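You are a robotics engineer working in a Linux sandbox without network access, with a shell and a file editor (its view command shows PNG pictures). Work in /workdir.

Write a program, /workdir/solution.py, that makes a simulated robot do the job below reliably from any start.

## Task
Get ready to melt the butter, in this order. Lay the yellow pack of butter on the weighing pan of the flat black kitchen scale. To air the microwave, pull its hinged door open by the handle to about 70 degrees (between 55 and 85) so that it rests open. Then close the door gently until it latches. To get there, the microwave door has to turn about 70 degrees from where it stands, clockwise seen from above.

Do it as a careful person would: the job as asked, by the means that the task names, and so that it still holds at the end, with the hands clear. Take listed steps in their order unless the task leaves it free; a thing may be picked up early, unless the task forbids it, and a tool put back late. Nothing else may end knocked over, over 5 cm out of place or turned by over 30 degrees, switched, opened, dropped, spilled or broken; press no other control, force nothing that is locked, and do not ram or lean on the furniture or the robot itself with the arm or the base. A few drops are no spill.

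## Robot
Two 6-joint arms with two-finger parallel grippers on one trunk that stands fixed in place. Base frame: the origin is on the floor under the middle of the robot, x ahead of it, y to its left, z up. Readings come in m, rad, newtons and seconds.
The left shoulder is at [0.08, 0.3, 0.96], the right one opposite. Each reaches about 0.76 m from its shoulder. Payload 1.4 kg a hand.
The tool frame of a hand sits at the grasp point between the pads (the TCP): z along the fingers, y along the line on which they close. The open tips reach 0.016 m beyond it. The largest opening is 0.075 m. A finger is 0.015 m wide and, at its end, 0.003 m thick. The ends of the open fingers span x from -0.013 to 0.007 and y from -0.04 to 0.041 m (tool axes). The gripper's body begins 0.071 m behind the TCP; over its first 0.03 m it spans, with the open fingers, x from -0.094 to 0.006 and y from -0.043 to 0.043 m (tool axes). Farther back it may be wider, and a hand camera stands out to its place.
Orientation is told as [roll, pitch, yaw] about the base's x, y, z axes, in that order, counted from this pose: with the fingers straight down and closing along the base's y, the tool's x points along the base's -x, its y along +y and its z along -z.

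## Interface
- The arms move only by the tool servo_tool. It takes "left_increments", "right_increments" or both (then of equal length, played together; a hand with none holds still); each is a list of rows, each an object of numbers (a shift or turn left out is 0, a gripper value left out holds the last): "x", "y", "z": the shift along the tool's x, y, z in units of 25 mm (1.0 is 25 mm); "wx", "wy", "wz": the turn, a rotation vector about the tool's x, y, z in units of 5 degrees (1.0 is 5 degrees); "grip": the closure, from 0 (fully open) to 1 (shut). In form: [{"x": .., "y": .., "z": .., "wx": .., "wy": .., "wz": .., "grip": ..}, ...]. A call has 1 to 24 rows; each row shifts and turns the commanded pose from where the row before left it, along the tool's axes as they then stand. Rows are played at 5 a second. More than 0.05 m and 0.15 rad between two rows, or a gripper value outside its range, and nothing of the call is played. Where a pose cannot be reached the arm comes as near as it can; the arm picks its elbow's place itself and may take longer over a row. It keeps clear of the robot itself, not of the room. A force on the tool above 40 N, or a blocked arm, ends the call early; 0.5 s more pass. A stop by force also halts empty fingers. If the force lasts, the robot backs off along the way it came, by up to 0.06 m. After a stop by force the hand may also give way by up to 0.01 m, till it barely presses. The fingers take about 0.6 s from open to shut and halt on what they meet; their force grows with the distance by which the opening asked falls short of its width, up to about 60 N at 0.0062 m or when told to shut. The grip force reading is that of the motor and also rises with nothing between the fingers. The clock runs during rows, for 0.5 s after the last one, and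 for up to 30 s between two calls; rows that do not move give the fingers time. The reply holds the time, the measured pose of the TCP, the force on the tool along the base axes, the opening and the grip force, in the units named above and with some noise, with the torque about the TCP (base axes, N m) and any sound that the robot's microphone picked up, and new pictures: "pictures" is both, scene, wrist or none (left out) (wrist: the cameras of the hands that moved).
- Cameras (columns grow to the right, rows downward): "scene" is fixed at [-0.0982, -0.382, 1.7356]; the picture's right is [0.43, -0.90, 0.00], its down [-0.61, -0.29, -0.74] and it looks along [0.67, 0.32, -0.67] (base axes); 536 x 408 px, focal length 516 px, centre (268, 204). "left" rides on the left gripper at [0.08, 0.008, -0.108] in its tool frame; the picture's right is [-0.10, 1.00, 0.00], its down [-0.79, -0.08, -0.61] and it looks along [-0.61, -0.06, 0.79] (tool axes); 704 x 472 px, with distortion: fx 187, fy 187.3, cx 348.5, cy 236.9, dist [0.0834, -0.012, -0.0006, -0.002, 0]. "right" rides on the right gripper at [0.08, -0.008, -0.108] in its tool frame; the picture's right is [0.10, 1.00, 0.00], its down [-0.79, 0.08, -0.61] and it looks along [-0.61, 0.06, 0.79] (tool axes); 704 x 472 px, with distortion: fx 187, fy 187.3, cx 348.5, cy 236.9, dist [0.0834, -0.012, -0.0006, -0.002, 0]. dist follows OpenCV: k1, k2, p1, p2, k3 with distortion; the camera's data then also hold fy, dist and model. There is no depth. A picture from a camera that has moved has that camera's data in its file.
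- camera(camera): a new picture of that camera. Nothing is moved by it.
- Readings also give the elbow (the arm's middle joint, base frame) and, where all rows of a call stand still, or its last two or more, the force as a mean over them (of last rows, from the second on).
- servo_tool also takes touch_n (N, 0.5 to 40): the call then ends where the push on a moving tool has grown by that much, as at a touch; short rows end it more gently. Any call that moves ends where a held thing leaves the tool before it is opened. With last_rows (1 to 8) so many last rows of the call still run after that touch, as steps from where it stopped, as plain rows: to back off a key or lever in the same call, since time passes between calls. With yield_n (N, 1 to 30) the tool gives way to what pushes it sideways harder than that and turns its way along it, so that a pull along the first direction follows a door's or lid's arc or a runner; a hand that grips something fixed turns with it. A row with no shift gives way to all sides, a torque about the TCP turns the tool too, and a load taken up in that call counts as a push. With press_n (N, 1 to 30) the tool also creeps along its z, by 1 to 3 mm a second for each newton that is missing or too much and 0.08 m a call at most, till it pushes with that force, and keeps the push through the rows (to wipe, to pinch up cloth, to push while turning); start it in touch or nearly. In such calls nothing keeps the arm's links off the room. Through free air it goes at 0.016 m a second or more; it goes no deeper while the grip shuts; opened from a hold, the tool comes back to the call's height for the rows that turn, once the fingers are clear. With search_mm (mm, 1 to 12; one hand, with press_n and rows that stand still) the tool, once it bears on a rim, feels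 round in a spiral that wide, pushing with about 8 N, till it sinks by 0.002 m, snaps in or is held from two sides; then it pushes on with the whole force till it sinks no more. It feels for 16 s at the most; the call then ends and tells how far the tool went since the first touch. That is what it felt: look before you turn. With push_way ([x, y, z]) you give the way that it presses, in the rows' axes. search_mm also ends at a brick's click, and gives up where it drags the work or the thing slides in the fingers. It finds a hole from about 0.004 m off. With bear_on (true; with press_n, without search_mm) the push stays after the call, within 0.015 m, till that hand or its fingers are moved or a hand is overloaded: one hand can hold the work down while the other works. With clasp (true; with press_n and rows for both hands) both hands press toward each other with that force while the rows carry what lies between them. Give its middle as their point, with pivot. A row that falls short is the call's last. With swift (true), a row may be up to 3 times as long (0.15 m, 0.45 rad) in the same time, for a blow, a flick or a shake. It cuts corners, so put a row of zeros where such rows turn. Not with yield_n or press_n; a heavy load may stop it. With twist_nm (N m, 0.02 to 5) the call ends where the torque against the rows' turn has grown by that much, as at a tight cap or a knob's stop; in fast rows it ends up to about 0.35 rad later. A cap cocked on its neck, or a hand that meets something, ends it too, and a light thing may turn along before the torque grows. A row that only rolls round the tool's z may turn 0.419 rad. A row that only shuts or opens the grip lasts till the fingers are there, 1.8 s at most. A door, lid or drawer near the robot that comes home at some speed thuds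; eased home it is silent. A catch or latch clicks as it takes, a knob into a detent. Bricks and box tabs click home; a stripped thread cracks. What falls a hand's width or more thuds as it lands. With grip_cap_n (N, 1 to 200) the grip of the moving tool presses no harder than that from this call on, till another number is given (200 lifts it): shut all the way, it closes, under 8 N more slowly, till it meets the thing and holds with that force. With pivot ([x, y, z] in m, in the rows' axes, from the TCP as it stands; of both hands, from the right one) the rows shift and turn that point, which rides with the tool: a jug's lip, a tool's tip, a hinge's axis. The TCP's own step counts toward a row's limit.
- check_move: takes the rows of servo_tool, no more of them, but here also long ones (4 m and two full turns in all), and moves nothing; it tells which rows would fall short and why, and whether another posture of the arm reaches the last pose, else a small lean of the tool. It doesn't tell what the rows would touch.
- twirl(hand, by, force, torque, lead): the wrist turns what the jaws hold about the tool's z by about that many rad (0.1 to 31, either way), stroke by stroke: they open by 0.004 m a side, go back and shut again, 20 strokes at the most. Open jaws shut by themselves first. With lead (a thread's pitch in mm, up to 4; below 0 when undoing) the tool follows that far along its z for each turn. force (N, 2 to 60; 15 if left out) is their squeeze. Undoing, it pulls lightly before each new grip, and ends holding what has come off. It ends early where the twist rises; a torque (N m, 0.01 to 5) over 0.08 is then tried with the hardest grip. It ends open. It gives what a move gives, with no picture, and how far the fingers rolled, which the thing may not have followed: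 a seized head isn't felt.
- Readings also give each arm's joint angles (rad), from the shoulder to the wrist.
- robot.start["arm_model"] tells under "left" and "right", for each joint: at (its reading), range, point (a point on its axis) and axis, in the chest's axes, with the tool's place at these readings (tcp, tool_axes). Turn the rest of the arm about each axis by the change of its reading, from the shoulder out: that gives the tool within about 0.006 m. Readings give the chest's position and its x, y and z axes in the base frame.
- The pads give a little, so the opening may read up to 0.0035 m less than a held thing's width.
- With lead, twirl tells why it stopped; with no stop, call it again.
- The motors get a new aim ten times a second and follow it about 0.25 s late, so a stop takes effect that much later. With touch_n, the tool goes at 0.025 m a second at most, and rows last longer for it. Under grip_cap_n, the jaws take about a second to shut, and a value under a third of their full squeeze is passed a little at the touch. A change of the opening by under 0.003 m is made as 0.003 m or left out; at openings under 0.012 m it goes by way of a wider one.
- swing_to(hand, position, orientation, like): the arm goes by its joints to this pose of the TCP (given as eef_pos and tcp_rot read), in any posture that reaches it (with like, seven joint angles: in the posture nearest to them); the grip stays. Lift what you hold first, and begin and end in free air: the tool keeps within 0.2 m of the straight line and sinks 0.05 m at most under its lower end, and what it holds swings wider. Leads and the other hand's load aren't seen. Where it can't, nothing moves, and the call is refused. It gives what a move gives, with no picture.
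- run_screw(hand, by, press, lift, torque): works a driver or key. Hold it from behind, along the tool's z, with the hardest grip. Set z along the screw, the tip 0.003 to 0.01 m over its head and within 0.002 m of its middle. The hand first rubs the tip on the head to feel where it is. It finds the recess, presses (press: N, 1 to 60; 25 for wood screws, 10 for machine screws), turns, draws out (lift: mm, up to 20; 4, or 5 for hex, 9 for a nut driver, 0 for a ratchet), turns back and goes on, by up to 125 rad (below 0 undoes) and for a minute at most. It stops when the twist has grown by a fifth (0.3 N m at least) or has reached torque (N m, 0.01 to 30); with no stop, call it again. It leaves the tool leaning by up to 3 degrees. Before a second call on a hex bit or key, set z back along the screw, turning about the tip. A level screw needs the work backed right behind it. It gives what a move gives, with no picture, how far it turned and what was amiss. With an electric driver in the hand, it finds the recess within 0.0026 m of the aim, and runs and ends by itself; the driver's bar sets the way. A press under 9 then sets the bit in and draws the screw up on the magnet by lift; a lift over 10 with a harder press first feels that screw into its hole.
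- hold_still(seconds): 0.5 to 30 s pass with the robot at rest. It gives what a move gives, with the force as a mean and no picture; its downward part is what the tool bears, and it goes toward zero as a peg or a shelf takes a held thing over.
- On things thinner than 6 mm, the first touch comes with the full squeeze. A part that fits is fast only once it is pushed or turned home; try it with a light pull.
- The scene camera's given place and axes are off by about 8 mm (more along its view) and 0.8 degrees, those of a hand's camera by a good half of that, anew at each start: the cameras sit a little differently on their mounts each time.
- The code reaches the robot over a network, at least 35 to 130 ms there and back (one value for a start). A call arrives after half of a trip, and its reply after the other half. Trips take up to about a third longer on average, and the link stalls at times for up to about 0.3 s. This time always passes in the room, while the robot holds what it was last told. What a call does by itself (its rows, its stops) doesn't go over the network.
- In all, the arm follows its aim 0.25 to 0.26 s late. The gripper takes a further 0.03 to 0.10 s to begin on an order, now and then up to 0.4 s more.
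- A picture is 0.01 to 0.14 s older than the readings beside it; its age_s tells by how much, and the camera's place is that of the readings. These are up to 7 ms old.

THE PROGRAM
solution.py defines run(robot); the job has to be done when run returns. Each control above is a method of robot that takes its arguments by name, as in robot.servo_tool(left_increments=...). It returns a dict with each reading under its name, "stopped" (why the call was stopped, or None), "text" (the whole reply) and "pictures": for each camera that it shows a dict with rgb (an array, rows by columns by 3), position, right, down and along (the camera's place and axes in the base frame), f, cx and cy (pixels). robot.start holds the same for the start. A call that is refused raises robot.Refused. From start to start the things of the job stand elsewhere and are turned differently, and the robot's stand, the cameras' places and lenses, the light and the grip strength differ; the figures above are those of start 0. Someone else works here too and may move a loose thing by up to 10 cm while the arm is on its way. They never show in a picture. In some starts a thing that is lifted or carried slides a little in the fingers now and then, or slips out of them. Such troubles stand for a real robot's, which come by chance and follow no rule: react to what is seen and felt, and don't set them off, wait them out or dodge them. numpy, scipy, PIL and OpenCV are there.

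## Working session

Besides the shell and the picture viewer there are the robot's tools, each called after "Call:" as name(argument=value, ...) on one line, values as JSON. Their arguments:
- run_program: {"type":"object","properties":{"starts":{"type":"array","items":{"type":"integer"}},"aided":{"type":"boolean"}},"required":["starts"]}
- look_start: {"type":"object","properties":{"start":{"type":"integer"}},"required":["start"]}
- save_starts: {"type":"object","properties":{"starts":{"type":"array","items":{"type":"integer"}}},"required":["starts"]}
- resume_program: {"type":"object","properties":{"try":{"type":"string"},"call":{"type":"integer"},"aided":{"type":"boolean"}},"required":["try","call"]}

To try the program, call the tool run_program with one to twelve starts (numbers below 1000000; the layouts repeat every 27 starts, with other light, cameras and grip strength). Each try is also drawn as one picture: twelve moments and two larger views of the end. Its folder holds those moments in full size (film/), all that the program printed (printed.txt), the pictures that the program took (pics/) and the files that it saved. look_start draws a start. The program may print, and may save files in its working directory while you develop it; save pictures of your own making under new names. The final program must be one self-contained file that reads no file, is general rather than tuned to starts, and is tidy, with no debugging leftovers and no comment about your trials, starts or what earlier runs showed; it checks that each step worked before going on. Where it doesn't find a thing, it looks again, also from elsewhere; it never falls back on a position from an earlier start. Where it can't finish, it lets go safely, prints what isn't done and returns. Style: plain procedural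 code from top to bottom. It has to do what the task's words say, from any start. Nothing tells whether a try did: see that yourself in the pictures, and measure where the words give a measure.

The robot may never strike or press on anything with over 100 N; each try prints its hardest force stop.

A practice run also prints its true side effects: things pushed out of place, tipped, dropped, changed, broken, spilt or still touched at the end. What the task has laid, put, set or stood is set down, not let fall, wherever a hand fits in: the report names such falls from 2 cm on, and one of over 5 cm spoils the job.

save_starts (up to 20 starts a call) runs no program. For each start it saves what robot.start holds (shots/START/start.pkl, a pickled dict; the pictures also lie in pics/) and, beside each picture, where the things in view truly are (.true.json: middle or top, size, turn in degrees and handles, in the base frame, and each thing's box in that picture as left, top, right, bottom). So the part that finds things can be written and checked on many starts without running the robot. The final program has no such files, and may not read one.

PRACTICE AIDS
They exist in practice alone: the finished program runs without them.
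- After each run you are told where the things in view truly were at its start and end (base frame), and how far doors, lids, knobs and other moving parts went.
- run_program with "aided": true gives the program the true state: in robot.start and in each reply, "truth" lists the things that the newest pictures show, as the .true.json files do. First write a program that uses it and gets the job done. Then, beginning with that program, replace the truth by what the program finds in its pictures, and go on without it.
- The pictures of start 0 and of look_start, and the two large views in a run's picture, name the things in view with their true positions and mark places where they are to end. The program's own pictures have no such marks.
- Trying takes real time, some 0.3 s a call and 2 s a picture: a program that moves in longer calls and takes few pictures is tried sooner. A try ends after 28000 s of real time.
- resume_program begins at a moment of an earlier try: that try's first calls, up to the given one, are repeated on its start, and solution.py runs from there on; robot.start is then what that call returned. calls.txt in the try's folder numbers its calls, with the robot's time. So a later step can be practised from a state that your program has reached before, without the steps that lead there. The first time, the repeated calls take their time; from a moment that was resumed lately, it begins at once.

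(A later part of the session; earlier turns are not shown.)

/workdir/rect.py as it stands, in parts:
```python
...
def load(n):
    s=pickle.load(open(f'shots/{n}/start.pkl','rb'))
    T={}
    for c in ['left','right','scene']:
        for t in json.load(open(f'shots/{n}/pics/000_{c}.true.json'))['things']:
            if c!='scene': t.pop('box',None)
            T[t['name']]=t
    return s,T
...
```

View /workdir/tmp/m.png

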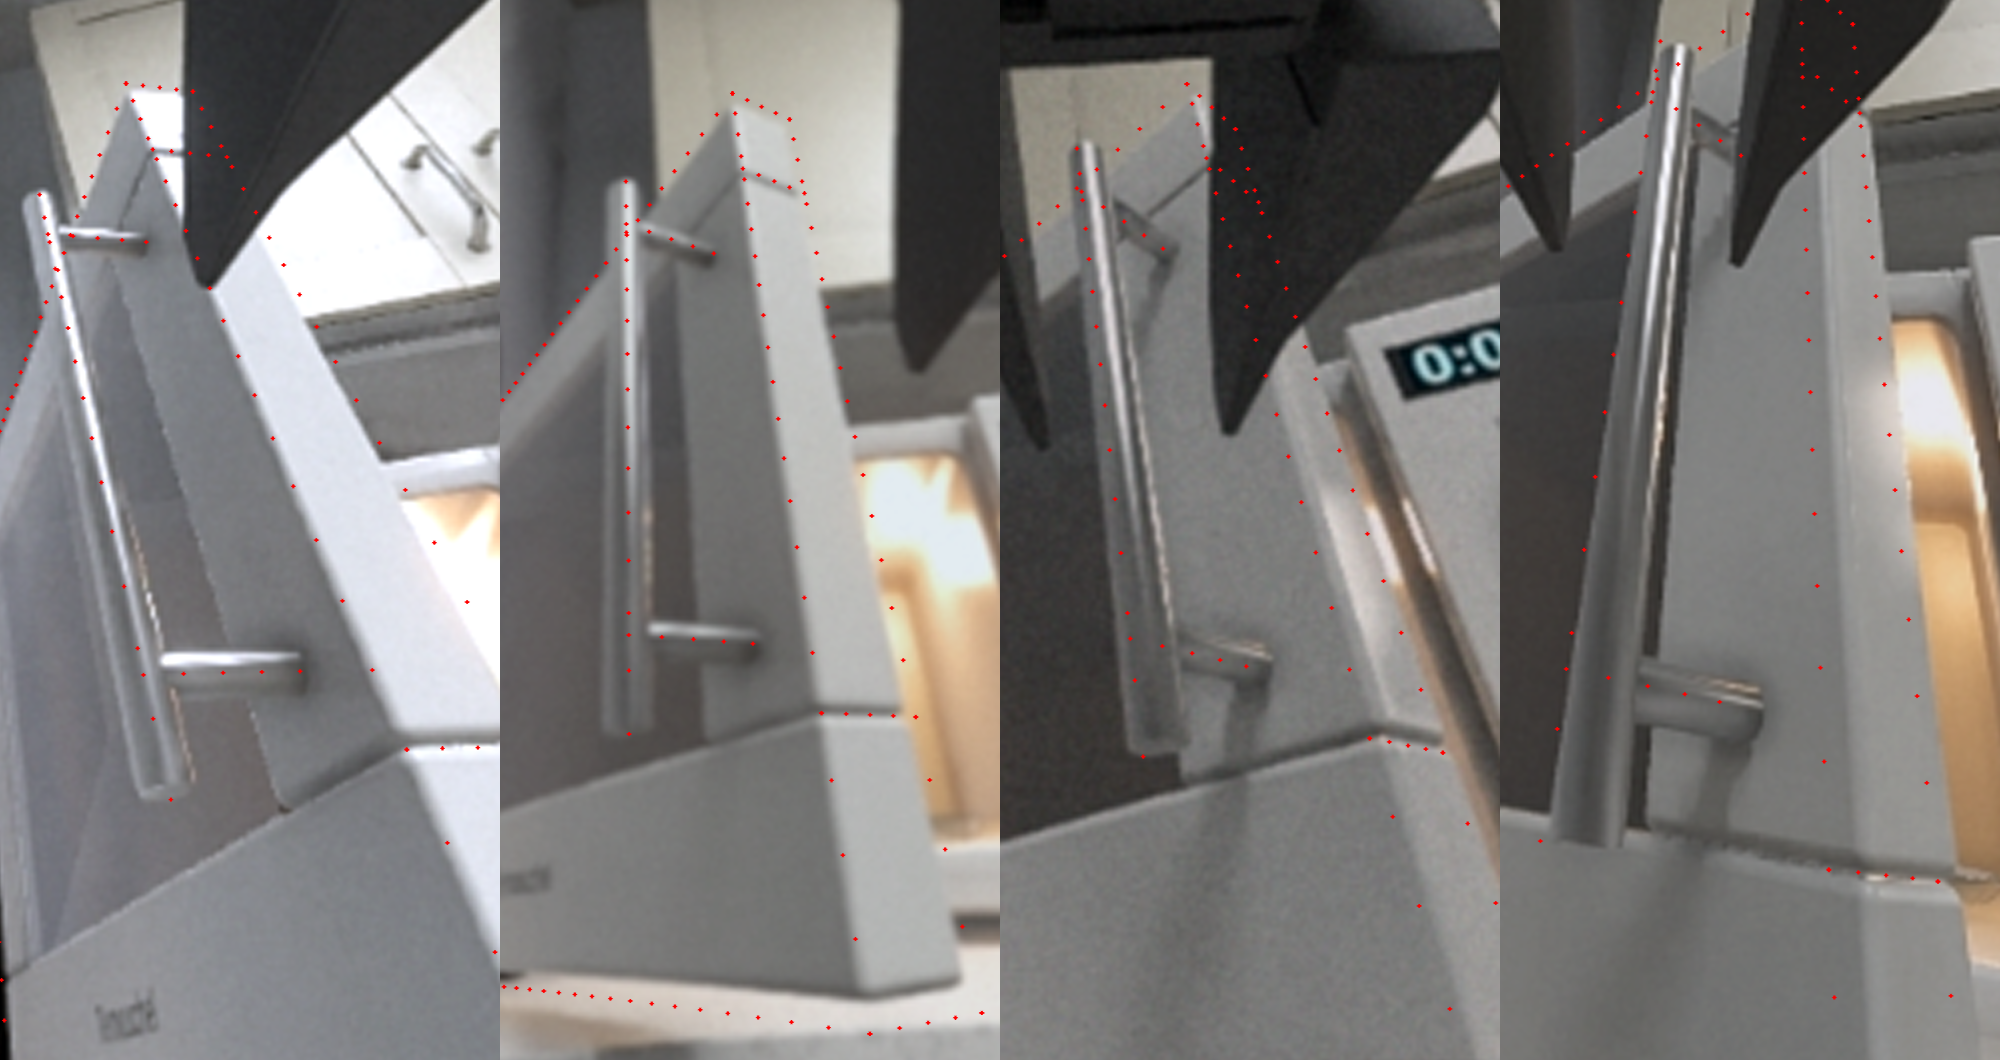

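Call:
run_program(starts=[0,14,18,22], aided=true)

```text
start 0: the program ran to its end; ended at 217 s after 105 calls; force stops 0; side effects: none; picture: runs/010_start0/film.png
truly, at the start (base frame, m): butter pack middle [0.636, -0.18, 0.93], turned -143.0 degrees; kitchen scale pan top [0.553, -0.431, 0.928], turned -135.0 degrees; microwave door middle [0.822, -0.148, 1.061], turned to 0.0 degrees (shut 0.0, open 100.0); kitchen scale tare button middle [0.441, -0.397, 0.929], slid to -0.0 (shut 0.0, open 0.002); oven temperature dial middle [0.505, -0.152, 0.816], turned to -0.0 degrees (shut 0.0, open 260.0); kitchen scale middle [0.54, -0.419, 0.919], turned -135.0 degrees; microwave start button middle [0.622, -0.325, 0.959], slid to -0.0 (shut 0.0, open 0.002); microwave stop button middle [0.653, -0.294, 0.959], slid to -0.0 (shut 0.0, open 0.002); microwave time dial middle [0.631, -0.303, 1.067], turned to -0.0 degrees (shut 0.0, open 330.0); white vinegar bottle middle [0.425, 0.404, 1.326], turned -45.0 degrees
truly, at the end (base frame, m): butter pack middle [0.561, -0.432, 0.948], turned -148.0 degrees; kitchen scale pan top [0.553, -0.431, 0.928], turned -135.0 degrees; microwave door middle [0.822, -0.148, 1.061], turned to -0.0 degrees (shut 0.0, open 100.0); kitchen scale tare button middle [0.441, -0.397, 0.929], slid to -0.0 (shut 0.0, open 0.002); kitchen scale middle [0.54, -0.419, 0.919], turned -135.0 degrees; microwave time dial middle [0.631, -0.303, 1.067], turned to -0.0 degrees (shut 0.0, open 330.0); microwave start button middle [0.622, -0.325, 0.959], slid to -0.0 (shut 0.0, open 0.002); microwave stop button middle [0.653, -0.294, 0.959], slid to -0.0 (shut 0.0, open 0.002); oven temperature dial middle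 [0.505, -0.152, 0.816], turned to -0.0 degrees (shut 0.0, open 260.0)
truly, parts that move: microwave door turns from 0 (shut) to 100 (open) degrees: 0 at the start, 0 to 65.8 on the way, -0 at the end; kitchen scale tare button slides from 0 (shut) to 2 (open) mm: -0 at the start, -0 to -0 on the way, -0 at the end; oven temperature dial turns from 0 (shut) to 260 (open) degrees: -0 at the start, -0 to -0 on the way, -0 at the end; microwave start button slides from 0 (shut) to 2 (open) mm: -0 at the start, -0 to -0 on the way, -0 at the end; microwave stop button slides from 0 (shut) to 2 (open) mm: -0 at the start, -0 to -0 on the way, -0 at the end; microwave time dial turns from 0 (shut) to 330 (open) degrees: -0 at the start, -0 to -0 on the way, -0 at the end; microwave turntable turns from 0 (shut) to 90 (open) degrees: 0 at the start, 0 to 0 on the way, 0 at the end; oven mode dial turns from 0 (shut) to 270 (open) degrees: 0 at the start, 0 to 0 on the way, 0 at the end
Done: the butter is on the scale, and the microwave is aired and latched.

start 14: the program ran to its end; ended at 25 s after 12 calls; force stops 0; side effects: none; picture: runs/010_start14/film.png
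truly, at the start (base frame, m): butter pack middle [0.661, -0.203, 0.93], turned 133.0 degrees; kitchen scale pan top [0.59, -0.449, 0.928], turned -135.0 degrees; microwave door middle [0.857, -0.113, 1.061], turned to 0.0 degrees (shut 0.0, open 100.0); kitchen scale tare button middle [0.478, -0.414, 0.929], slid to -0.0 (shut 0.0, open 0.002); oven temperature dial middle [0.541, -0.116, 0.816], turned to -0.0 degrees (shut 0.0, open 260.0); kitchen scale middle [0.578, -0.436, 0.919], turned -135.0 degrees; microwave start button middle [0.657, -0.29, 0.959], slid to -0.0 (shut 0.0, open 0.002); microwave stop button middle [0.688, -0.259, 0.959], slid to -0.0 (shut 0.0, open 0.002); microwave time dial middle [0.666, -0.268, 1.067], turned to -0.0 degrees (shut 0.0, open 330.0); oven mode dial middle [0.781, 0.124, 0.816], turned to 0.0 degrees (shut 0.0, open 270.0); white vinegar bottle middle [0.46, 0.439, 1.326], turned -45.0 degrees; bag of flour middle [0.556, 0.386, 1.304], turned -41.0 degrees
truly, at the end (base frame, m): butter pack middle [0.727, -0.139, 0.93], turned 132.0 degrees; kitchen scale pan top [0.59, -0.449, 0.928], turned -135.0 degrees; microwave door middle [0.857, -0.113, 1.061], turned to 0.0 degrees (shut 0.0, open 100.0); microwave time dial middle [0.666, -0.268, 1.067], turned to -0.0 degrees (shut 0.0, open 330.0); microwave stop button middle [0.688, -0.259, 0.959], slid to -0.0 (shut 0.0, open 0.002); microwave start button middle [0.657, -0.29, 0.959], slid to -0.0 (shut 0.0, open 0.002); oven temperature dial middle [0.541, -0.116, 0.816], turned to -0.0 degrees (shut 0.0, open 260.0); kitchen scale middle [0.578, -0.436, 0.919], turned -135.0 degrees; kitchen scale tare button middle [0.478, -0.414, 0.929], slid to -0.0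 (shut 0.0, open 0.002); microwave turntable middle [0.979, -0.247, 0.958], turned to 0.0 degrees (shut 0.0, open 90.0); white vinegar bottle middle [0.46, 0.439, 1.326], turned -45.0 degrees; bag of flour middle [0.556, 0.386, 1.304], turned -41.0 degrees
truly, parts that move: microwave door turns from 0 (shut) to 100 (open) degrees: 0 at the start, 0 to 0 on the way, 0 at the end; kitchen scale tare button slides from 0 (shut) to 2 (open) mm: -0 at the start, -0 to -0 on the way, -0 at the end; oven temperature dial turns from 0 (shut) to 260 (open) degrees: -0 at the start, -0 to -0 on the way, -0 at the end; microwave start button slides from 0 (shut) to 2 (open) mm: -0 at the start, -0 to -0 on the way, -0 at the end; microwave stop button slides from 0 (shut) to 2 (open) mm: -0 at the start, -0 to -0 on the way, -0 at the end; microwave time dial turns from 0 (shut) to 330 (open) degrees: -0 at the start, -0 to -0 on the way, -0 at the end; oven mode dial turns from 0 (shut) to 270 (open) degrees: 0 at the start, 0 to 0 on the way, 0 at the end; microwave turntable turns from 0 (shut) to 90 (open) degrees: 0 at the start, 0 to 0 on the way, 0 at the end
Not done: lay the butter on the scale; open the microwave's door; shut the door (the butter lies where the hand cannot take it).

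start 18: the program ran to its end; ended at 149 s after 73 calls; force stops 0; side effects: none; picture: runs/010_start18/film.png
truly, at the start (base frame, m): butter pack middle [0.573, -0.287, 0.93], turned 159.0 degrees; kitchen scale pan top [0.53, -0.53, 0.928], turned -135.0 degrees; microwave door middle [0.786, -0.184, 1.061], turned to 0.0 degrees (shut 0.0, open 100.0); oven temperature dial middle [0.47, -0.187, 0.816], turned to -0.0 degrees (shut 0.0, open 260.0); oven mode dial middle [0.71, 0.053, 0.816], turned to 0.0 degrees (shut 0.0, open 270.0); kitchen scale tare button middle [0.418, -0.496, 0.929], slid to -0.0 (shut 0.0, open 0.002); microwave start button middle [0.586, -0.361, 0.959], slid to -0.0 (shut 0.0, open 0.002); microwave stop button middle [0.617, -0.33, 0.959], slid to -0.0 (shut 0.0, open 0.002); kitchen scale middle [0.518, -0.518, 0.919], turned -135.0 degrees; microwave time dial middle [0.595, -0.339, 1.067], turned to -0.0 degrees (shut 0.0, open 330.0); oven door middle [0.611, -0.088, 0.53], turned to -0.0 degrees (shut 0.0, open 88.0)
truly, at the end (base frame, m): butter pack middle [0.53, -0.53, 0.948], turned 151.0 degrees; microwave door middle [0.726, 0.001, 1.061], turned to 62.4 degrees (shut 0.0, open 100.0); microwave time dial middle [0.595, -0.339, 1.067], turned to -0.0 degrees (shut 0.0, open 330.0); microwave start button middle [0.586, -0.361, 0.959], slid to -0.0 (shut 0.0, open 0.002); kitchen scale tare button middle [0.418, -0.496, 0.929], slid to -0.0 (shut 0.0, open 0.002); microwave stop button middle [0.617, -0.33, 0.959], slid to -0.0 (shut 0.0, open 0.002); oven mode dial middle [0.71, 0.053, 0.816], turned to 0.0 degrees (shut 0.0, open 270.0); bag of flour middle [0.485, 0.315, 1.304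], turned -41.0 degrees; kitchen scale middle [0.517, -0.518, 0.919], turned -135.0 degrees; oven temperature dial middle [0.47, -0.187, 0.816], turned to -0.0 degrees (shut 0.0, open 260.0); white vinegar bottle middle [0.39, 0.368, 1.326], turned -45.0 degrees
truly, parts that move: microwave door turns from 0 (shut) to 100 (open) degrees: 0 at the start, 0 to 62.4 on the way, 62.4 at the end; oven temperature dial turns from 0 (shut) to 260 (open) degrees: -0 at the start, -0 to -0 on the way, -0 at the end; oven mode dial turns from 0 (shut) to 270 (open) degrees: 0 at the start, 0 to 0 on the way, 0 at the end; kitchen scale tare button slides from 0 (shut) to 2 (open) mm: -0 at the start, -0 to -0 on the way, -0 at the end; microwave start button slides from 0 (shut) to 2 (open) mm: -0 at the start, -0 to -0 on the way, -0 at the end; microwave stop button slides from 0 (shut) to 2 (open) mm: -0 at the start, -0 to -0 on the way, -0 at the end; microwave time dial turns from 0 (shut) to 330 (open) degrees: -0 at the start, -0 to -0 on the way, -0 at the end; oven door turns from 0 (shut) to 88 (open) degrees: -0 at the start, -0 to -0 on the way, -0 at the end
Not done: shut the door (the door is not to be seen).

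start 22: the program ran to its end; ended at 216 s after 99 calls; force stops 0; side effects: none; picture: runs/010_start22/film.png
truly, at the start (base frame, m): butter pack middle [0.568, -0.231, 0.93], turned -161.0 degrees; kitchen scale pan top [0.694, -0.412, 0.928], turned -135.0 degrees; microwave door middle [0.963, -0.078, 1.061], turned to 0.0 degrees (shut 0.0, open 100.0); kitchen scale tare button middle [0.582, -0.377, 0.929], slid to -0.0 (shut 0.0, open 0.002); kitchen scale middle [0.682, -0.399, 0.919], turned -135.0 degrees; oven temperature dial middle [0.647, -0.081, 0.816], turned to -0.0 degrees (shut 0.0, open 260.0)
truly, at the end (base frame, m): butter pack middle [0.692, -0.409, 0.948], turned -164.0 degrees; kitchen scale pan top [0.694, -0.412, 0.928], turned -135.0 degrees; microwave door middle [0.963, -0.078, 1.061], turned to -0.0 degrees (shut 0.0, open 100.0); kitchen scale tare button middle [0.582, -0.377, 0.929], slid to -0.0 (shut 0.0, open 0.002); kitchen scale middle [0.682, -0.399, 0.919], turned -135.0 degrees; microwave time dial middle [0.772, -0.233, 1.067], turned to -0.0 degrees (shut 0.0, open 330.0); microwave start button middle [0.763, -0.255, 0.959], slid to -0.0 (shut 0.0, open 0.002)
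truly, parts that move: microwave door turns from 0 (shut) to 100 (open) degrees: 0 at the start, 0 to 68.6 on the way, -0 at the end; kitchen scale tare button slides from 0 (shut) to 2 (open) mm: -0 at the start, -0 to -0 on the way, -0 at the end; oven temperature dial turns from 0 (shut) to 260 (open) degrees: -0 at the start, -0 to -0 on the way, -0 at the end; microwave time dial turns from 0 (shut) to 330 (open) degrees: -0 at the start, -0 to -0 on the way, -0 at the end; microwave start button slides from 0 (shut) to 2 (open) mm: -0 at the start, -0 to -0 on the way, -0 at the end; microwave stop button slides from 0 (shut) to 2 (open) mm: -0 at the start, -0 to -0 on the way, -0 at the end; microwave turntable turns from 0 (shut) to 90 (open) degrees: 0 at the start, 0 to 0 on the way, 0 at the end; tap spout turns from 0 (shut) to 60 (open) degrees: 0 at the start, 0 to 0 on the way, 0 at the end
Done: the butter is on the scale, and the microwave is aired and latched.
```

```bash
cd /workdir; cat runs/010_start14/dbg.txt | cut -c1-220; tail -32 runs/010_start18/dbg.txt | cut -c1-200; python - <<'E'
import pickle
log=pickle.load(open('runs/010_start18/log.pkl','rb'))
for i,(k,kw,r) in enumerate(log):
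    if r.get('truth'):
        for t in r['truth']:
            if 'microwave door' in str(t.get('name')): last=t; print(i,{k:v for k,v in t.items() if k not in('box','name')})
E
```

```text
  #1 t1.8 right 6rows [ 0.2968 -0.2474  0.9949] F [-0.5, -0.3, -2.5] w 0.075 0.1 
  #2 t5.5 right 16rows [ 0.3691 -0.3002  1.1467] F [1.9, 1.6, 2.3] w 0.075 0.0 
  #3 fit right ok 54/54 chi 1 0.2s right err [0. 0. 0.] [0. 0. 0.] mount [-2.9 -2.   0.3] 
  #3 fit right ok 132/132 chi 3 0.7s microwave [ 0.9925  0.0134 -0.0008] -136.2 door -0.0 right err [-6.8 -0.3 -2.1] [-0.1 -1.8  0.7] mount [-2.9 -2.   0.3]
  #4 t9.7 right 9rows [ 0.3744 -0.3271  1.0833] F [-1.1, 0.9, 0.7] w 0.075 0.0 
     settled True 0.005 [ 1.3  2.7  1.  -0.4 -0.8 -0.1]
  #5 fit right ok 54/54 chi 1 0.2s right err [-6.8 -0.3 -2.1] [-0.1 -1.8  0.7] mount [-2.8 -1.8  0.2] 
  #5 fit right ok 62/63 chi 1 0.5s microwave [ 0.987   0.0245 -0.0008] -135.1 door -0.0 right err [-7.1 -1.9 -1.8] [-1.2 -1.8  0.6] mount [-2.9 -2.   0.3]
  #5 fit right ok 68/68 chi 1 0.8s scale [ 0.5849 -0.4397  0.9099] -134.8 
  #5 fit right ok 49/49 chi 7 1.1s butter [ 0.6667 -0.208   0.9095] 132.8 tilt 0 
   butter grip ([180.0, 55.0, 5.0, 8.0, -0.01, 0.029], array([0.0096, 0.0218, 0.0426, 0.0669]), array([0.014 , 0.0085, 0.0138, 0.01  ]), 6.286153674617845)
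  #6 t18.2 right 15rows [ 0.6238 -0.1694  1.002 ] F [-2.9, -2.1, -0.2] w 0.075 0.0 
     settle off [-5.4  0.7 -1.1 -0.4  0.3  0. ]
  #7 t19.0 right 1rows [ 0.6205 -0.1686  0.9873] F [4.6, 1.3, 1.7] w 0.075 0.1 
     settle off [ 8.2 -1.9  4.7  0.5  0.4 -0.9]
  #8 t19.9 right 2rows [ 0.6206 -0.1692  0.9887] F [-2.6, -1.4, -2.4] w 0.075 0.1 
     settle off [ 6.7 -2.2  4.2  0.7  0.3 -0.6]
  #9 t20.9 right 2rows [ 0.6227 -0.1682  0.9992] F [-0.9, -1.1, -1.8] w 0.075 0.0 
     settled True 0.005 [-2.1  0.6 -0.9 -0.1 -0.4  0.4]
  #10 fit right ok 39/54 chi 3 0.3s right err [-5.4 -3.8 -3.1] [-1.1 -1.7  0.6] mount [-1.3 -1.3 -6.1] 
  #10 fit right ok 75/88 chi 16 0.5s microwave [ 0.9816  0.0262 -0.0003] -134.8 door -0.0 right err [ 2.7 -2.3  2.9] [-1.4 -1.7  1.5] mount [-2.9 -2.   0.3]
  #10 fit right NO 7/64 chi 6 0.3s butter [ 0.6699 -0.2065  0.9096] 132.9 tilt 0 
  #10 fit right NO 41/64 chi 7 0.5s butter [ 0.7078 -0.1332  0.91  ] -134.8 tilt 0 
  #10 fit right ok 64/64 chi 8 0.5s butter [ 0.7329 -0.1453  0.9055] -49.4 tilt 3 
  #11 t24.5 right 1rows [ 0.6216 -0.1698  1.0125] F [-4.7, -1.5, -3.1] w 0.075 0.1 
  #12 fit right ok 40/54 chi 3 0.2s right err [ 3.3 -2.7  1.4] [-1.5 -1.6  1.4] mount [-0.8 -1.2 -6.4] 
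  #12 fit right ok 84/91 chi 2 0.4s microwave [ 0.9801  0.0264 -0.0002] -134.7 door -0.0 right err [ 3.9 -2.3  1.1] [-1.5 -1.4  1.7] mount [-2.9 -2.   0.3]
  #12 fit right NO 29/65 chi 0 0.3s scale [ 0.5803 -0.439   0.9097] -134.8 
  #12 fit right ok 52/59 chi 19 0.5s scale [ 0.5774 -0.4046  0.9154] -136.6 
  #12 fit right ok 63/64 chi 0 0.3s butter [ 0.733  -0.1454  0.9031] -49.8 tilt 3 
   butter grip ([0.0, 60.0, 20.0, 8.0, -0.02, 0.024], array([-0.0055, -0.05  ,  0.0228,  0.0511]), array([-0.0195, -0.0238, -0.0148, -0.0133]), 363.58362342382145)
  #52 fit left ok 54/54 chi 1 0.2s left err [-0.  0. -0.] [-0. -0.  0.] mount [2.7 1.2 1.7] 
  #52 fit left ok 136/136 chi 21 0.3s microwave [ 0.9017 -0.039   0.0012] -134.6 door 27.5 left err [ -8.6 -11.8 -16.7] [-0.7 -2.2 -2.8] mount [2.7 1.2 1.7]
  #53 t110.1 left 3rows [ 0.4651 -0.0642  1.0309] F [0.1, -0.2, 1.6] w 0.0344 0.0 
  #54 t112.3 left 8rows [ 0.5375 -0.0851  1.0177] F [-5.7, 4.1, 0.5] w 0.0344 0.1 
     settled True 0.003 [-0.   0.2 -2.2 -0.4 -0.6 -0.2]
  #55 fit left ok 118/118 chi 1 0.3s microwave [ 0.9016 -0.0389  0.0012] -134.6 door 27.4 left err [ -9.  -12.2 -17.2] [-0.6 -2.  -2.6] mount [2.7 1.2 1.7]
  #56 t114.6 left 3rows [ 0.5376 -0.0851  1.0179] F [-3.7, 2.9, 0.0] w 0.0344 0.0 
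  #57 t116.2 left 5rows [ 0.58   -0.1074  1.0174] F [-7.1, 7.3, -0.4] w 0.0344 0.0 
     settled True 0.003 [-0.2 -1.2 -0.   0.1  0.3  0.3]
  #58 t118.2 left 3rows [ 0.5799 -0.1083  1.0177] F [-4.9, 3.7, -0.1] w 0.0118 33.1 
  #59 t123.6 left 24rows [0.5841 0.0454 1.0153] F [1.1, -2.5, -0.1] w 0.0115 32.4 
  #60 t124.7 left 3rows [0.5905 0.068  1.0149] F [1.2, -2.3, 1.3] w 0.0115 32.0 
  #61 t127.9 left 13rows [0.6024 0.1014 1.0152] F [7.7, -4.0, -1.8] w 0.0115 32.0 
  #62 t129.3 left 3rows [0.6036 0.1067 1.0152] F [3.5, -1.6, -1.1] w 0.0335 0.1 
  #63 t131.7 left 9rows [0.5222 0.1464 1.0149] F [3.4, -1.8, -0.5] w 0.0335 0.1 
  #64 t133.2 left 3rows [0.5215 0.1465 1.0151] F [1.6, -2.4, -1.2] w 0.075 0.1 
  #65 fit left ok 54/54 chi 1 0.2s left err [ -9.  -12.2 -17.2] [-0.6 -2.  -2.6] mount [2.6 1.2 1.4] 
  #65 fit left ok 106/130 chi 3 0.4s microwave [ 0.9015 -0.0387  0.0012] -134.6 door 62.1 left err [-11.5 -11.6 -16.3] [-0.3 -2.  -1.9] mount [2.7 1.2 1.7]
  #67 fit left ok 54/54 chi 1 0.3s left err [-11.5 -11.6 -16.3] [-0.3 -2.  -1.9] mount [2.7 1.2 1.4] 
  #67 fit left ok 107/131 chi 0 0.7s microwave [ 0.9013 -0.0386  0.0012] -134.6 door 62.2 left err [-11.6 -10.8 -15.7] [-0.2 -2.1 -1.9] mount [2.7 1.2 1.7]
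   bar grip left ([25.0, 0.0, 1.025, 0.008], 27, array([0.2793, 0.    , 0.    , 0.    ]), 0.0, 0.0, 2.212681699417773)
  #68 t143.5 left 3rows [0.4976 0.1411 1.0142] F [4.0, -0.5, -0.2] w 0.075 0.0 
     settled True 0.005 [0.3 2.1 0.5 0.3 0.1 0.6]
  #69 fit left ok 54/54 chi 1 0.2s left err [-11.6 -10.8 -15.7] [-0.2 -2.1 -1.9] mount [2.6 1.5 1.3] 
  #69 fit left ok 71/72 chi 3 0.3s microwave [ 0.9015 -0.0388  0.0012] -134.5 door 62.2 left err [-12.5  -8.8 -14.8] [-0.3 -2.1 -2.1] mount [2.7 1.2 1.7]
  #70 fit left ok 54/54 chi 1 0.2s left err [-12.5  -8.8 -14.8] [-0.3 -2.1 -2.1] mount [2.6 1.4 1.4] 
  #70 fit left ok 71/72 chi 0 0.3s microwave [ 0.9015 -0.0388  0.0012] -134.5 door 62.2 left err [-12.4  -8.  -14.8] [-0.2 -2.1 -2.1] mount [2.7 1.2 1.7]
  #71 fit scene ok 66/68 chi 1 0.3s microwave [ 0.9018 -0.039   0.0012] -134.6 door 62.2 
  #72 fit right ok 54/54 chi 2 0.2s right err [1.  1.3 2.3] [-0.3  1.4  0.7] mount [ 0.4 -1.4  5.1] 
  #72 fit right NO 23/72 chi 3 0.4s microwave [ 0.9018 -0.039   0.0012] -134.6 door 62.2 right err [1.  1.3 2.3] [-0.3  1.4  0.7] mount [ 0.4 -1.8  6.2]
  #73 fit left ok 54/54 chi 1 0.2s left err [-12.4  -7.8 -14.4] [-0.2 -2.1 -2.1] mount [2.6 1.5 1.3] 
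  #73 fit left ok 71/72 chi 0 0.3s microwave [ 0.9019 -0.039   0.0012] -134.6 door 62.2 left err [-12.4  -7.3 -14.5] [-0.1 -2.1 -2.1] mount [2.7 1.2 1.7]
0 {'centre': [0.786, -0.184, 1.061], 'handles': [[0.636, -0.26, 1.061]], 'moves': 'turns', 'axis': [0.0, 0.0, -1.0], 'pivot': [0.909, -0.042, 1.055], 'now': 0.0, 'shut_open': [0.0, 100.0]}
1 {'centre': [0.786, -0.184, 1.061], 'handles': [[0.636, -0.26, 1.061]], 'moves': 'turns', 'axis': [0.0, 0.0, -1.0], 'pivot': [0.909, -0.042, 1.055], 'now': 0.0, 'shut_open': [0.0, 100.0]}
2 {'centre': [0.786, -0.184, 1.061], 'handles': [[0.636, -0.26, 1.061]], 'moves': 'turns', 'axis': [0.0, 0.0, -1.0], 'pivot': [0.909, -0.042, 1.055], 'now': 0.0, 'shut_open': [0.0, 100.0]}
3 {'centre': [0.786, -0.184, 1.061], 'handles': [[0.636, -0.26, 1.061]], 'moves': 'turns', 'axis': [0.0, 0.0, -1.0], 'pivot': [0.909, -0.042, 1.055], 'now': 0.0, 'shut_open': [0.0, 100.0]}
4 {'centre': [0.786, -0.184, 1.061], 'handles': [[0.636, -0.26, 1.061]], 'moves': 'turns', 'axis': [0.0, 0.0, -1.0], 'pivot': [0.909, -0.042, 1.055], 'now': 0.0, 'shut_open': [0.0, 100.0]}
5 {'centre': [0.786, -0.184, 1.061], 'handles': [[0.636, -0.26, 1.061]], 'moves': 'turns', 'axis': [0.0, 0.0, -1.0], 'pivot': [0.909, -0.042, 1.055], 'now': 0.0, 'shut_open': [0.0, 100.0]}
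6 {'centre': [0.786, -0.184, 1.061], 'handles': [[0.636, -0.26, 1.061]], 'moves': 'turns', 'axis': [0.0, 0.0, -1.0], 'pivot': [0.909, -0.042, 1.055], 'now': 0.0, 'shut_open': [0.0, 100.0]}
7 {'centre': [0.786, -0.184, 1.061], 'handles': [[0.636, -0.26, 1.061]], 'moves': 'turns', 'axis': [0.0, 0.0, -1.0], 'pivot': [0.909, -0.042, 1.055], 'now': 0.0, 'shut_open': [0.0, 100.0]}
8 {'centre': [0.786, -0.184, 1.061], 'handles': [[0.636, -0.26, 1.061]], 'moves': 'turns', 'axis': [0.0, 0.0, -1.0], 'pivot': [0.909, -0.042, 1.055], 'now': 0.0, 'shut_open': [0.0, 100.0]}
9 {'centre': [0.786, -0.184, 1.061], 'handles': [[0.636, -0.26, 1.061]], 'moves': 'turns', 'axis': [0.0, 0.0, -1.0], 'pivot': [0.909, -0.042, 1.055], 'now': 0.0, 'shut_open': [0.0, 100.0]}
10 {'centre': [0.786, -0.184, 1.061], 'handles': [[0.636, -0.26, 1.061]], 'moves': 'turns', 'axis': [0.0, 0.0, -1.0], 'pivot': [0.909, -0.042, 1.055], 'now': 0.0, 'shut_open': [0.0, 100.0]}
11 {'centre': [0.786, -0.184, 1.061], 'handles': [[0.636, -0.26, 1.061]], 'moves': 'turns', 'axis': [0.0, 0.0, -1.0], 'pivot': [0.909, -0.042, 1.055], 'now': 0.0, 'shut_open': [0.0, 100.0]}
12 {'centre': [0.786, -0.184, 1.061], 'handles': [[0.636, -0.26, 1.061]], 'moves': 'turns', 'axis': [0.0, 0.0, -1.0], 'pivot': [0.909, -0.042, 1.055], 'now': 0.0, 'shut_open': [0.0, 100.0]}
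13 {'centre': [0.786, -0.184, 1.061], 'handles': [[0.636, -0.26, 1.061]], 'moves': 'turns', 'axis': [0.0, 0.0, -1.0], 'pivot': [0.909, -0.042, 1.055], 'now': 0.0, 'shut_open': [0.0, 100.0]}
14 {'centre': [0.786, -0.184, 1.061], 'handles': [[0.636, -0.26, 1.061]], 'moves': 'turns', 'axis': [0.0, 0.0, -1.0], 'pivot': [0.909, -0.042, 1.055], 'now': 0.0, 'shut_open': [0.0, 100.0]}
15 {'centre': [0.786, -0.184, 1.061], 'handles': [[0.636, -0.26, 1.061]], 'moves': 'turns', 'axis': [0.0, 0.0, -1.0], 'pivot': [0.909, -0.042, 1.055], 'now': 0.0, 'shut_open': [0.0, 100.0]}
16 {'centre': [0.786, -0.184, 1.061], 'handles': [[0.636, -0.26, 1.061]], 'moves': 'turns', 'axis': [0.0, 0.0, -1.0], 'pivot': [0.909, -0.042, 1.055], 'now': 0.0, 'shut_open': [0.0, 100.0]}
17 {'centre': [0.786, -0.184, 1.061], 'handles': [[0.636, -0.26, 1.061]], 'moves': 'turns', 'axis': [0.0, 0.0, -1.0], 'pivot': [0.909, -0.042, 1.055], 'now': 0.0, 'shut_open': [0.0, 100.0]}
18 {'centre': [0.786, -0.184, 1.061], 'handles': [[0.636, -0.26, 1.061]], 'moves': 'turns', 'axis': [0.0, 0.0, -1.0], 'pivot': [0.909, -0.042, 1.055], 'now': 0.0, 'shut_open': [0.0, 100.0]}
19 {'centre': [0.786, -0.184, 1.061], 'handles': [[0.636, -0.26, 1.061]], 'moves': 'turns', 'axis': [0.0, 0.0, -1.0], 'pivot': [0.909, -0.042, 1.055], 'now': 0.0, 'shut_open': [0.0, 100.0]}
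20 {'centre': [0.786, -0.184, 1.061], 'handles': [[0.636, -0.26, 1.061]], 'moves': 'turns', 'axis': [0.0, 0.0, -1.0], 'pivot': [0.909, -0.042, 1.055], 'now': 0.0, 'shut_open': [0.0, 100.0]}
21 {'centre': [0.786, -0.184, 1.061], 'handles': [[0.636, -0.26, 1.061]], 'moves': 'turns', 'axis': [0.0, 0.0, -1.0], 'pivot': [0.909, -0.042, 1.055], 'now': 0.0, 'shut_open': [0.0, 100.0]}
22 {'centre': [0.786, -0.184, 1.061], 'handles': [[0.636, -0.26, 1.061]], 'moves': 'turns', 'axis': [0.0, 0.0, -1.0], 'pivot': [0.909, -0.042, 1.055], 'now': 0.0, 'shut_open': [0.0, 100.0]}
23 {'centre': [0.786, -0.184, 1.061], 'handles': [[0.636, -0.26, 1.061]], 'moves': 'turns', 'axis': [0.0, 0.0, -1.0], 'pivot': [0.909, -0.042, 1.055], 'now': 0.0, 'shut_open': [0.0, 100.0]}
24 {'centre': [0.786, -0.184, 1.061], 'handles': [[0.636, -0.26, 1.061]], 'moves': 'turns', 'axis': [0.0, 0.0, -1.0], 'pivot': [0.909, -0.042, 1.055], 'now': 0.0, 'shut_open': [0.0, 100.0]}
25 {'centre': [0.786, -0.184, 1.061], 'handles': [[0.636, -0.26, 1.061]], 'moves': 'turns', 'axis': [0.0, 0.0, -1.0], 'pivot': [0.909, -0.042, 1.055], 'now': 0.0, 'shut_open': [0.0, 100.0]}
26 {'centre': [0.786, -0.184, 1.061], 'handles': [[0.636, -0.26, 1.061]], 'moves': 'turns', 'axis': [0.0, 0.0, -1.0], 'pivot': [0.909, -0.042, 1.055], 'now': 0.0, 'shut_open': [0.0, 100.0]}
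27 {'centre': [0.786, -0.184, 1.061], 'handles': [[0.636, -0.26, 1.061]], 'moves': 'turns', 'axis': [0.0, 0.0, -1.0], 'pivot': [0.909, -0.042, 1.055], 'now': 0.0, 'shut_open': [0.0, 100.0]}
28 {'centre': [0.786, -0.184, 1.061], 'handles': [[0.636, -0.26, 1.061]], 'moves': 'turns', 'axis': [0.0, 0.0, -1.0], 'pivot': [0.909, -0.042, 1.055], 'now': 0.0, 'shut_open': [0.0, 100.0]}
29 {'centre': [0.786, -0.184, 1.061], 'handles': [[0.636, -0.26, 1.061]], 'moves': 'turns', 'axis': [0.0, 0.0, -1.0], 'pivot': [0.909, -0.042, 1.055], 'now': 0.0, 'shut_open': [0.0, 100.0]}
30 {'centre': [0.786, -0.184, 1.061], 'handles': [[0.636, -0.26, 1.061]], 'moves': 'turns', 'axis': [0.0, 0.0, -1.0], 'pivot': [0.909, -0.042, 1.055], 'now': 0.0, 'shut_open': [0.0, 100.0]}
31 {'centre': [0.786, -0.184, 1.061], 'handles': [[0.636, -0.26, 1.061]], 'moves': 'turns', 'axis': [0.0, 0.0, -1.0], 'pivot': [0.909, -0.042, 1.055], 'now': 0.0, 'shut_open': [0.0, 100.0]}
32 {'centre': [0.786, -0.184, 1.061], 'handles': [[0.636, -0.26, 1.061]], 'moves': 'turns', 'axis': [0.0, 0.0, -1.0], 'pivot': [0.909, -0.042, 1.055], 'now': 0.0, 'shut_open': [0.0, 100.0]}
33 {'centre': [0.786, -0.184, 1.061], 'handles': [[0.636, -0.26, 1.061]], 'moves': 'turns', 'axis': [0.0, 0.0, -1.0], 'pivot': [0.909, -0.042, 1.055], 'now': 0.0, 'shut_open': [0.0, 100.0]}
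34 {'centre': [0.786, -0.184, 1.061], 'handles': [[0.636, -0.26, 1.061]], 'moves': 'turns', 'axis': [0.0, 0.0, -1.0], 'pivot': [0.909, -0.042, 1.055], 'now': 0.0, 'shut_open': [0.0, 100.0]}
35 {'centre': [0.786, -0.184, 1.061], 'handles': [[0.636, -0.26, 1.061]], 'moves': 'turns', 'axis': [0.0, 0.0, -1.0], 'pivot': [0.909, -0.042, 1.055], 'now': 0.0, 'shut_open': [0.0, 100.0]}
36 {'centre': [0.786, -0.184, 1.061], 'handles': [[0.636, -0.26, 1.061]], 'moves': 'turns', 'axis': [0.0, 0.0, -1.0], 'pivot': [0.909, -0.042, 1.055], 'now': 0.0, 'shut_open': [0.0, 100.0]}
37 {'centre': [0.786, -0.184, 1.061], 'handles': [[0.636, -0.26, 1.061]], 'moves': 'turns', 'axis': [0.0, 0.0, -1.0], 'pivot': [0.909, -0.042, 1.055], 'now': 0.0, 'shut_open': [0.0, 100.0]}
38 {'centre': [0.786, -0.184, 1.061], 'handles': [[0.636, -0.26, 1.061]], 'moves': 'turns', 'axis': [0.0, 0.0, -1.0], 'pivot': [0.909, -0.042, 1.055], 'now': 0.0, 'shut_open': [0.0, 100.0]}
39 {'centre': [0.786, -0.184, 1.061], 'handles': [[0.636, -0.26, 1.061]], 'moves': 'turns', 'axis': [0.0, 0.0, -1.0], 'pivot': [0.909, -0.042, 1.055], 'now': 0.0, 'shut_open': [0.0, 100.0]}
40 {'centre': [0.786, -0.184, 1.061], 'handles': [[0.636, -0.26, 1.061]], 'moves': 'turns', 'axis': [0.0, 0.0, -1.0], 'pivot': [0.909, -0.042, 1.055], 'now': 0.0, 'shut_open': [0.0, 100.0]}
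41 {'centre': [0.786, -0.184, 1.061], 'handles': [[0.636, -0.26, 1.061]], 'moves': 'turns', 'axis': [0.0, 0.0, -1.0], 'pivot': [0.909, -0.042, 1.055], 'now': 0.0, 'shut_open': [0.0, 100.0]}
42 {'centre': [0.786, -0.184, 1.061], 'handles': [[0.636, -0.26, 1.061]], 'moves': 'turns', 'axis': [0.0, 0.0, -1.0], 'pivot': [0.909, -0.042, 1.055], 'now': 0.0, 'shut_open': [0.0, 100.0]}
43 {'centre': [0.786, -0.184, 1.061], 'handles': [[0.636, -0.26, 1.061]], 'moves': 'turns', 'axis': [0.0, 0.0, -1.0], 'pivot': [0.909, -0.042, 1.055], 'now': -0.0, 'shut_open': [0.0, 100.0]}
44 {'centre': [0.741, -0.126, 1.061], 'handles': [[0.573, -0.139, 1.061]], 'moves': 'turns', 'axis': [0.0, 0.0, -1.0], 'pivot': [0.909, -0.042, 1.055], 'now': 22.5, 'shut_open': [0.0, 100.0]}
45 {'centre': [0.735, -0.113, 1.061], 'handles': [[0.567, -0.112, 1.061]], 'moves': 'turns', 'axis': [0.0, 0.0, -1.0], 'pivot': [0.909, -0.042, 1.055], 'now': 27.1, 'shut_open': [0.0, 100.0]}
46 {'centre': [0.735, -0.113, 1.061], 'handles': [[0.567, -0.112, 1.061]], 'moves': 'turns', 'axis': [0.0, 0.0, -1.0], 'pivot': [0.909, -0.042, 1.055], 'now': 27.1, 'shut_open': [0.0, 100.0]}
47 {'centre': [0.735, -0.113, 1.061], 'handles': [[0.567, -0.112, 1.061]], 'moves': 'turns', 'axis': [0.0, 0.0, -1.0], 'pivot': [0.909, -0.042, 1.055], 'now': 27.1, 'shut_open': [0.0, 100.0]}
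48 {'centre': [0.735, -0.113, 1.061], 'handles': [[0.567, -0.112, 1.061]], 'moves': 'turns', 'axis': [0.0, 0.0, -1.0], 'pivot': [0.909, -0.042, 1.055], 'now': 27.1, 'shut_open': [0.0, 100.0]}
49 {'centre': [0.735, -0.113, 1.061], 'handles': [[0.567, -0.112, 1.061]], 'moves': 'turns', 'axis': [0.0, 0.0, -1.0], 'pivot': [0.909, -0.042, 1.055], 'now': 27.1, 'shut_open': [0.0, 100.0]}
50 {'centre': [0.735, -0.113, 1.061], 'handles': [[0.567, -0.112, 1.061]], 'moves': 'turns', 'axis': [0.0, 0.0, -1.0], 'pivot': [0.909, -0.042, 1.055], 'now': 27.1, 'shut_open': [0.0, 100.0]}
51 {'centre': [0.735, -0.113, 1.061], 'handles': [[0.567, -0.112, 1.061]], 'moves': 'turns', 'axis': [0.0, 0.0, -1.0], 'pivot': [0.909, -0.042, 1.055], 'now': 27.1, 'shut_open': [0.0, 100.0]}
52 {'centre': [0.735, -0.113, 1.061], 'handles': [[0.567, -0.112, 1.061]], 'moves': 'turns', 'axis': [0.0, 0.0, -1.0], 'pivot': [0.909, -0.042, 1.055], 'now': 27.1, 'shut_open': [0.0, 100.0]}
53 {'centre': [0.735, -0.113, 1.061], 'handles': [[0.567, -0.112, 1.061]], 'moves': 'turns', 'axis': [0.0, 0.0, -1.0], 'pivot': [0.909, -0.042, 1.055], 'now': 27.1, 'shut_open': [0.0, 100.0]}
54 {'centre': [0.735, -0.113, 1.061], 'handles': [[0.567, -0.112, 1.061]], 'moves': 'turns', 'axis': [0.0, 0.0, -1.0], 'pivot': [0.909, -0.042, 1.055], 'now': 27.1, 'shut_open': [0.0, 100.0]}
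55 {'centre': [0.735, -0.113, 1.061], 'handles': [[0.567, -0.112, 1.061]], 'moves': 'turns', 'axis': [0.0, 0.0, -1.0], 'pivot': [0.909, -0.042, 1.055], 'now': 27.1, 'shut_open': [0.0, 100.0]}
56 {'centre': [0.735, -0.113, 1.061], 'handles': [[0.567, -0.112, 1.061]], 'moves': 'turns', 'axis': [0.0, 0.0, -1.0], 'pivot': [0.909, -0.042, 1.055], 'now': 27.1, 'shut_open': [0.0, 100.0]}
57 {'centre': [0.735, -0.113, 1.061], 'handles': [[0.567, -0.112, 1.061]], 'moves': 'turns', 'axis': [0.0, 0.0, -1.0], 'pivot': [0.909, -0.042, 1.055], 'now': 27.1, 'shut_open': [0.0, 100.0]}
58 {'centre': [0.735, -0.113, 1.061], 'handles': [[0.567, -0.112, 1.061]], 'moves': 'turns', 'axis': [0.0, 0.0, -1.0], 'pivot': [0.909, -0.042, 1.055], 'now': 27.1, 'shut_open': [0.0, 100.0]}
59 {'centre': [0.722, -0.031, 1.061], 'handles': [[0.57, 0.042, 1.061]], 'moves': 'turns', 'axis': [0.0, 0.0, -1.0], 'pivot': [0.909, -0.042, 1.055], 'now': 52.6, 'shut_open': [0.0, 100.0]}
60 {'centre': [0.723, -0.018, 1.061], 'handles': [[0.576, 0.065, 1.061]], 'moves': 'turns', 'axis': [0.0, 0.0, -1.0], 'pivot': [0.909, -0.042, 1.055], 'now': 56.5, 'shut_open': [0.0, 100.0]}
61 {'centre': [0.726, 0.001, 1.061], 'handles': [[0.589, 0.098, 1.061]], 'moves': 'turns', 'axis': [0.0, 0.0, -1.0], 'pivot': [0.909, -0.042, 1.055], 'now': 62.4, 'shut_open': [0.0, 100.0]}
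62 {'centre': [0.726, 0.001, 1.061], 'handles': [[0.589, 0.098, 1.061]], 'moves': 'turns', 'axis': [0.0, 0.0, -1.0], 'pivot': [0.909, -0.042, 1.055], 'now': 62.4, 'shut_open': [0.0, 100.0]}
63 {'centre': [0.726, 0.001, 1.061], 'handles': [[0.589, 0.098, 1.061]], 'moves': 'turns', 'axis': [0.0, 0.0, -1.0], 'pivot': [0.909, -0.042, 1.055], 'now': 62.4, 'shut_open': [0.0, 100.0]}
64 {'centre': [0.726, 0.001, 1.061], 'handles': [[0.589, 0.098, 1.061]], 'moves': 'turns', 'axis': [0.0, 0.0, -1.0], 'pivot': [0.909, -0.042, 1.055], 'now': 62.4, 'shut_open': [0.0, 100.0]}
65 {'centre': [0.726, 0.001, 1.061], 'handles': [[0.589, 0.098, 1.061]], 'moves': 'turns', 'axis': [0.0, 0.0, -1.0], 'pivot': [0.909, -0.042, 1.055], 'now': 62.4, 'shut_open': [0.0, 100.0]}
66 {'centre': [0.726, 0.001, 1.061], 'handles': [[0.589, 0.098, 1.061]], 'moves': 'turns', 'axis': [0.0, 0.0, -1.0], 'pivot': [0.909, -0.042, 1.055], 'now': 62.4, 'shut_open': [0.0, 100.0]}
67 {'centre': [0.726, 0.001, 1.061], 'handles': [[0.589, 0.098, 1.061]], 'moves': 'turns', 'axis': [0.0, 0.0, -1.0], 'pivot': [0.909, -0.042, 1.055], 'now': 62.4, 'shut_open': [0.0, 100.0]}
68 {'centre': [0.726, 0.001, 1.061], 'handles': [[0.589, 0.098, 1.061]], 'moves': 'turns', 'axis': [0.0, 0.0, -1.0], 'pivot': [0.909, -0.042, 1.055], 'now': 62.4, 'shut_open': [0.0, 100.0]}
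69 {'centre': [0.726, 0.001, 1.061], 'handles': [[0.589, 0.098, 1.061]], 'moves': 'turns', 'axis': [0.0, 0.0, -1.0], 'pivot': [0.909, -0.042, 1.055], 'now': 62.4, 'shut_open': [0.0, 100.0]}
70 {'centre': [0.726, 0.001, 1.061], 'handles': [[0.589, 0.098, 1.061]], 'moves': 'turns', 'axis': [0.0, 0.0, -1.0], 'pivot': [0.909, -0.042, 1.055], 'now': 62.4, 'shut_open': [0.0, 100.0]}
71 {'centre': [0.726, 0.001, 1.061], 'handles': [[0.589, 0.098, 1.061]], 'moves': 'turns', 'axis': [0.0, 0.0, -1.0], 'pivot': [0.909, -0.042, 1.055], 'now': 62.4, 'shut_open': [0.0, 100.0]}
72 {'centre': [0.726, 0.001, 1.061], 'handles': [[0.589, 0.098, 1.061]], 'moves': 'turns', 'axis': [0.0, 0.0, -1.0], 'pivot': [0.909, -0.042, 1.055], 'now': 62.4, 'shut_open': [0.0, 100.0]}
73 {'centre': [0.726, 0.001, 1.061], 'handles': [[0.589, 0.098, 1.061]], 'moves': 'turns', 'axis': [0.0, 0.0, -1.0], 'pivot': [0.909, -0.042, 1.055], 'now': 62.4, 'shut_open': [0.0, 100.0]}
```

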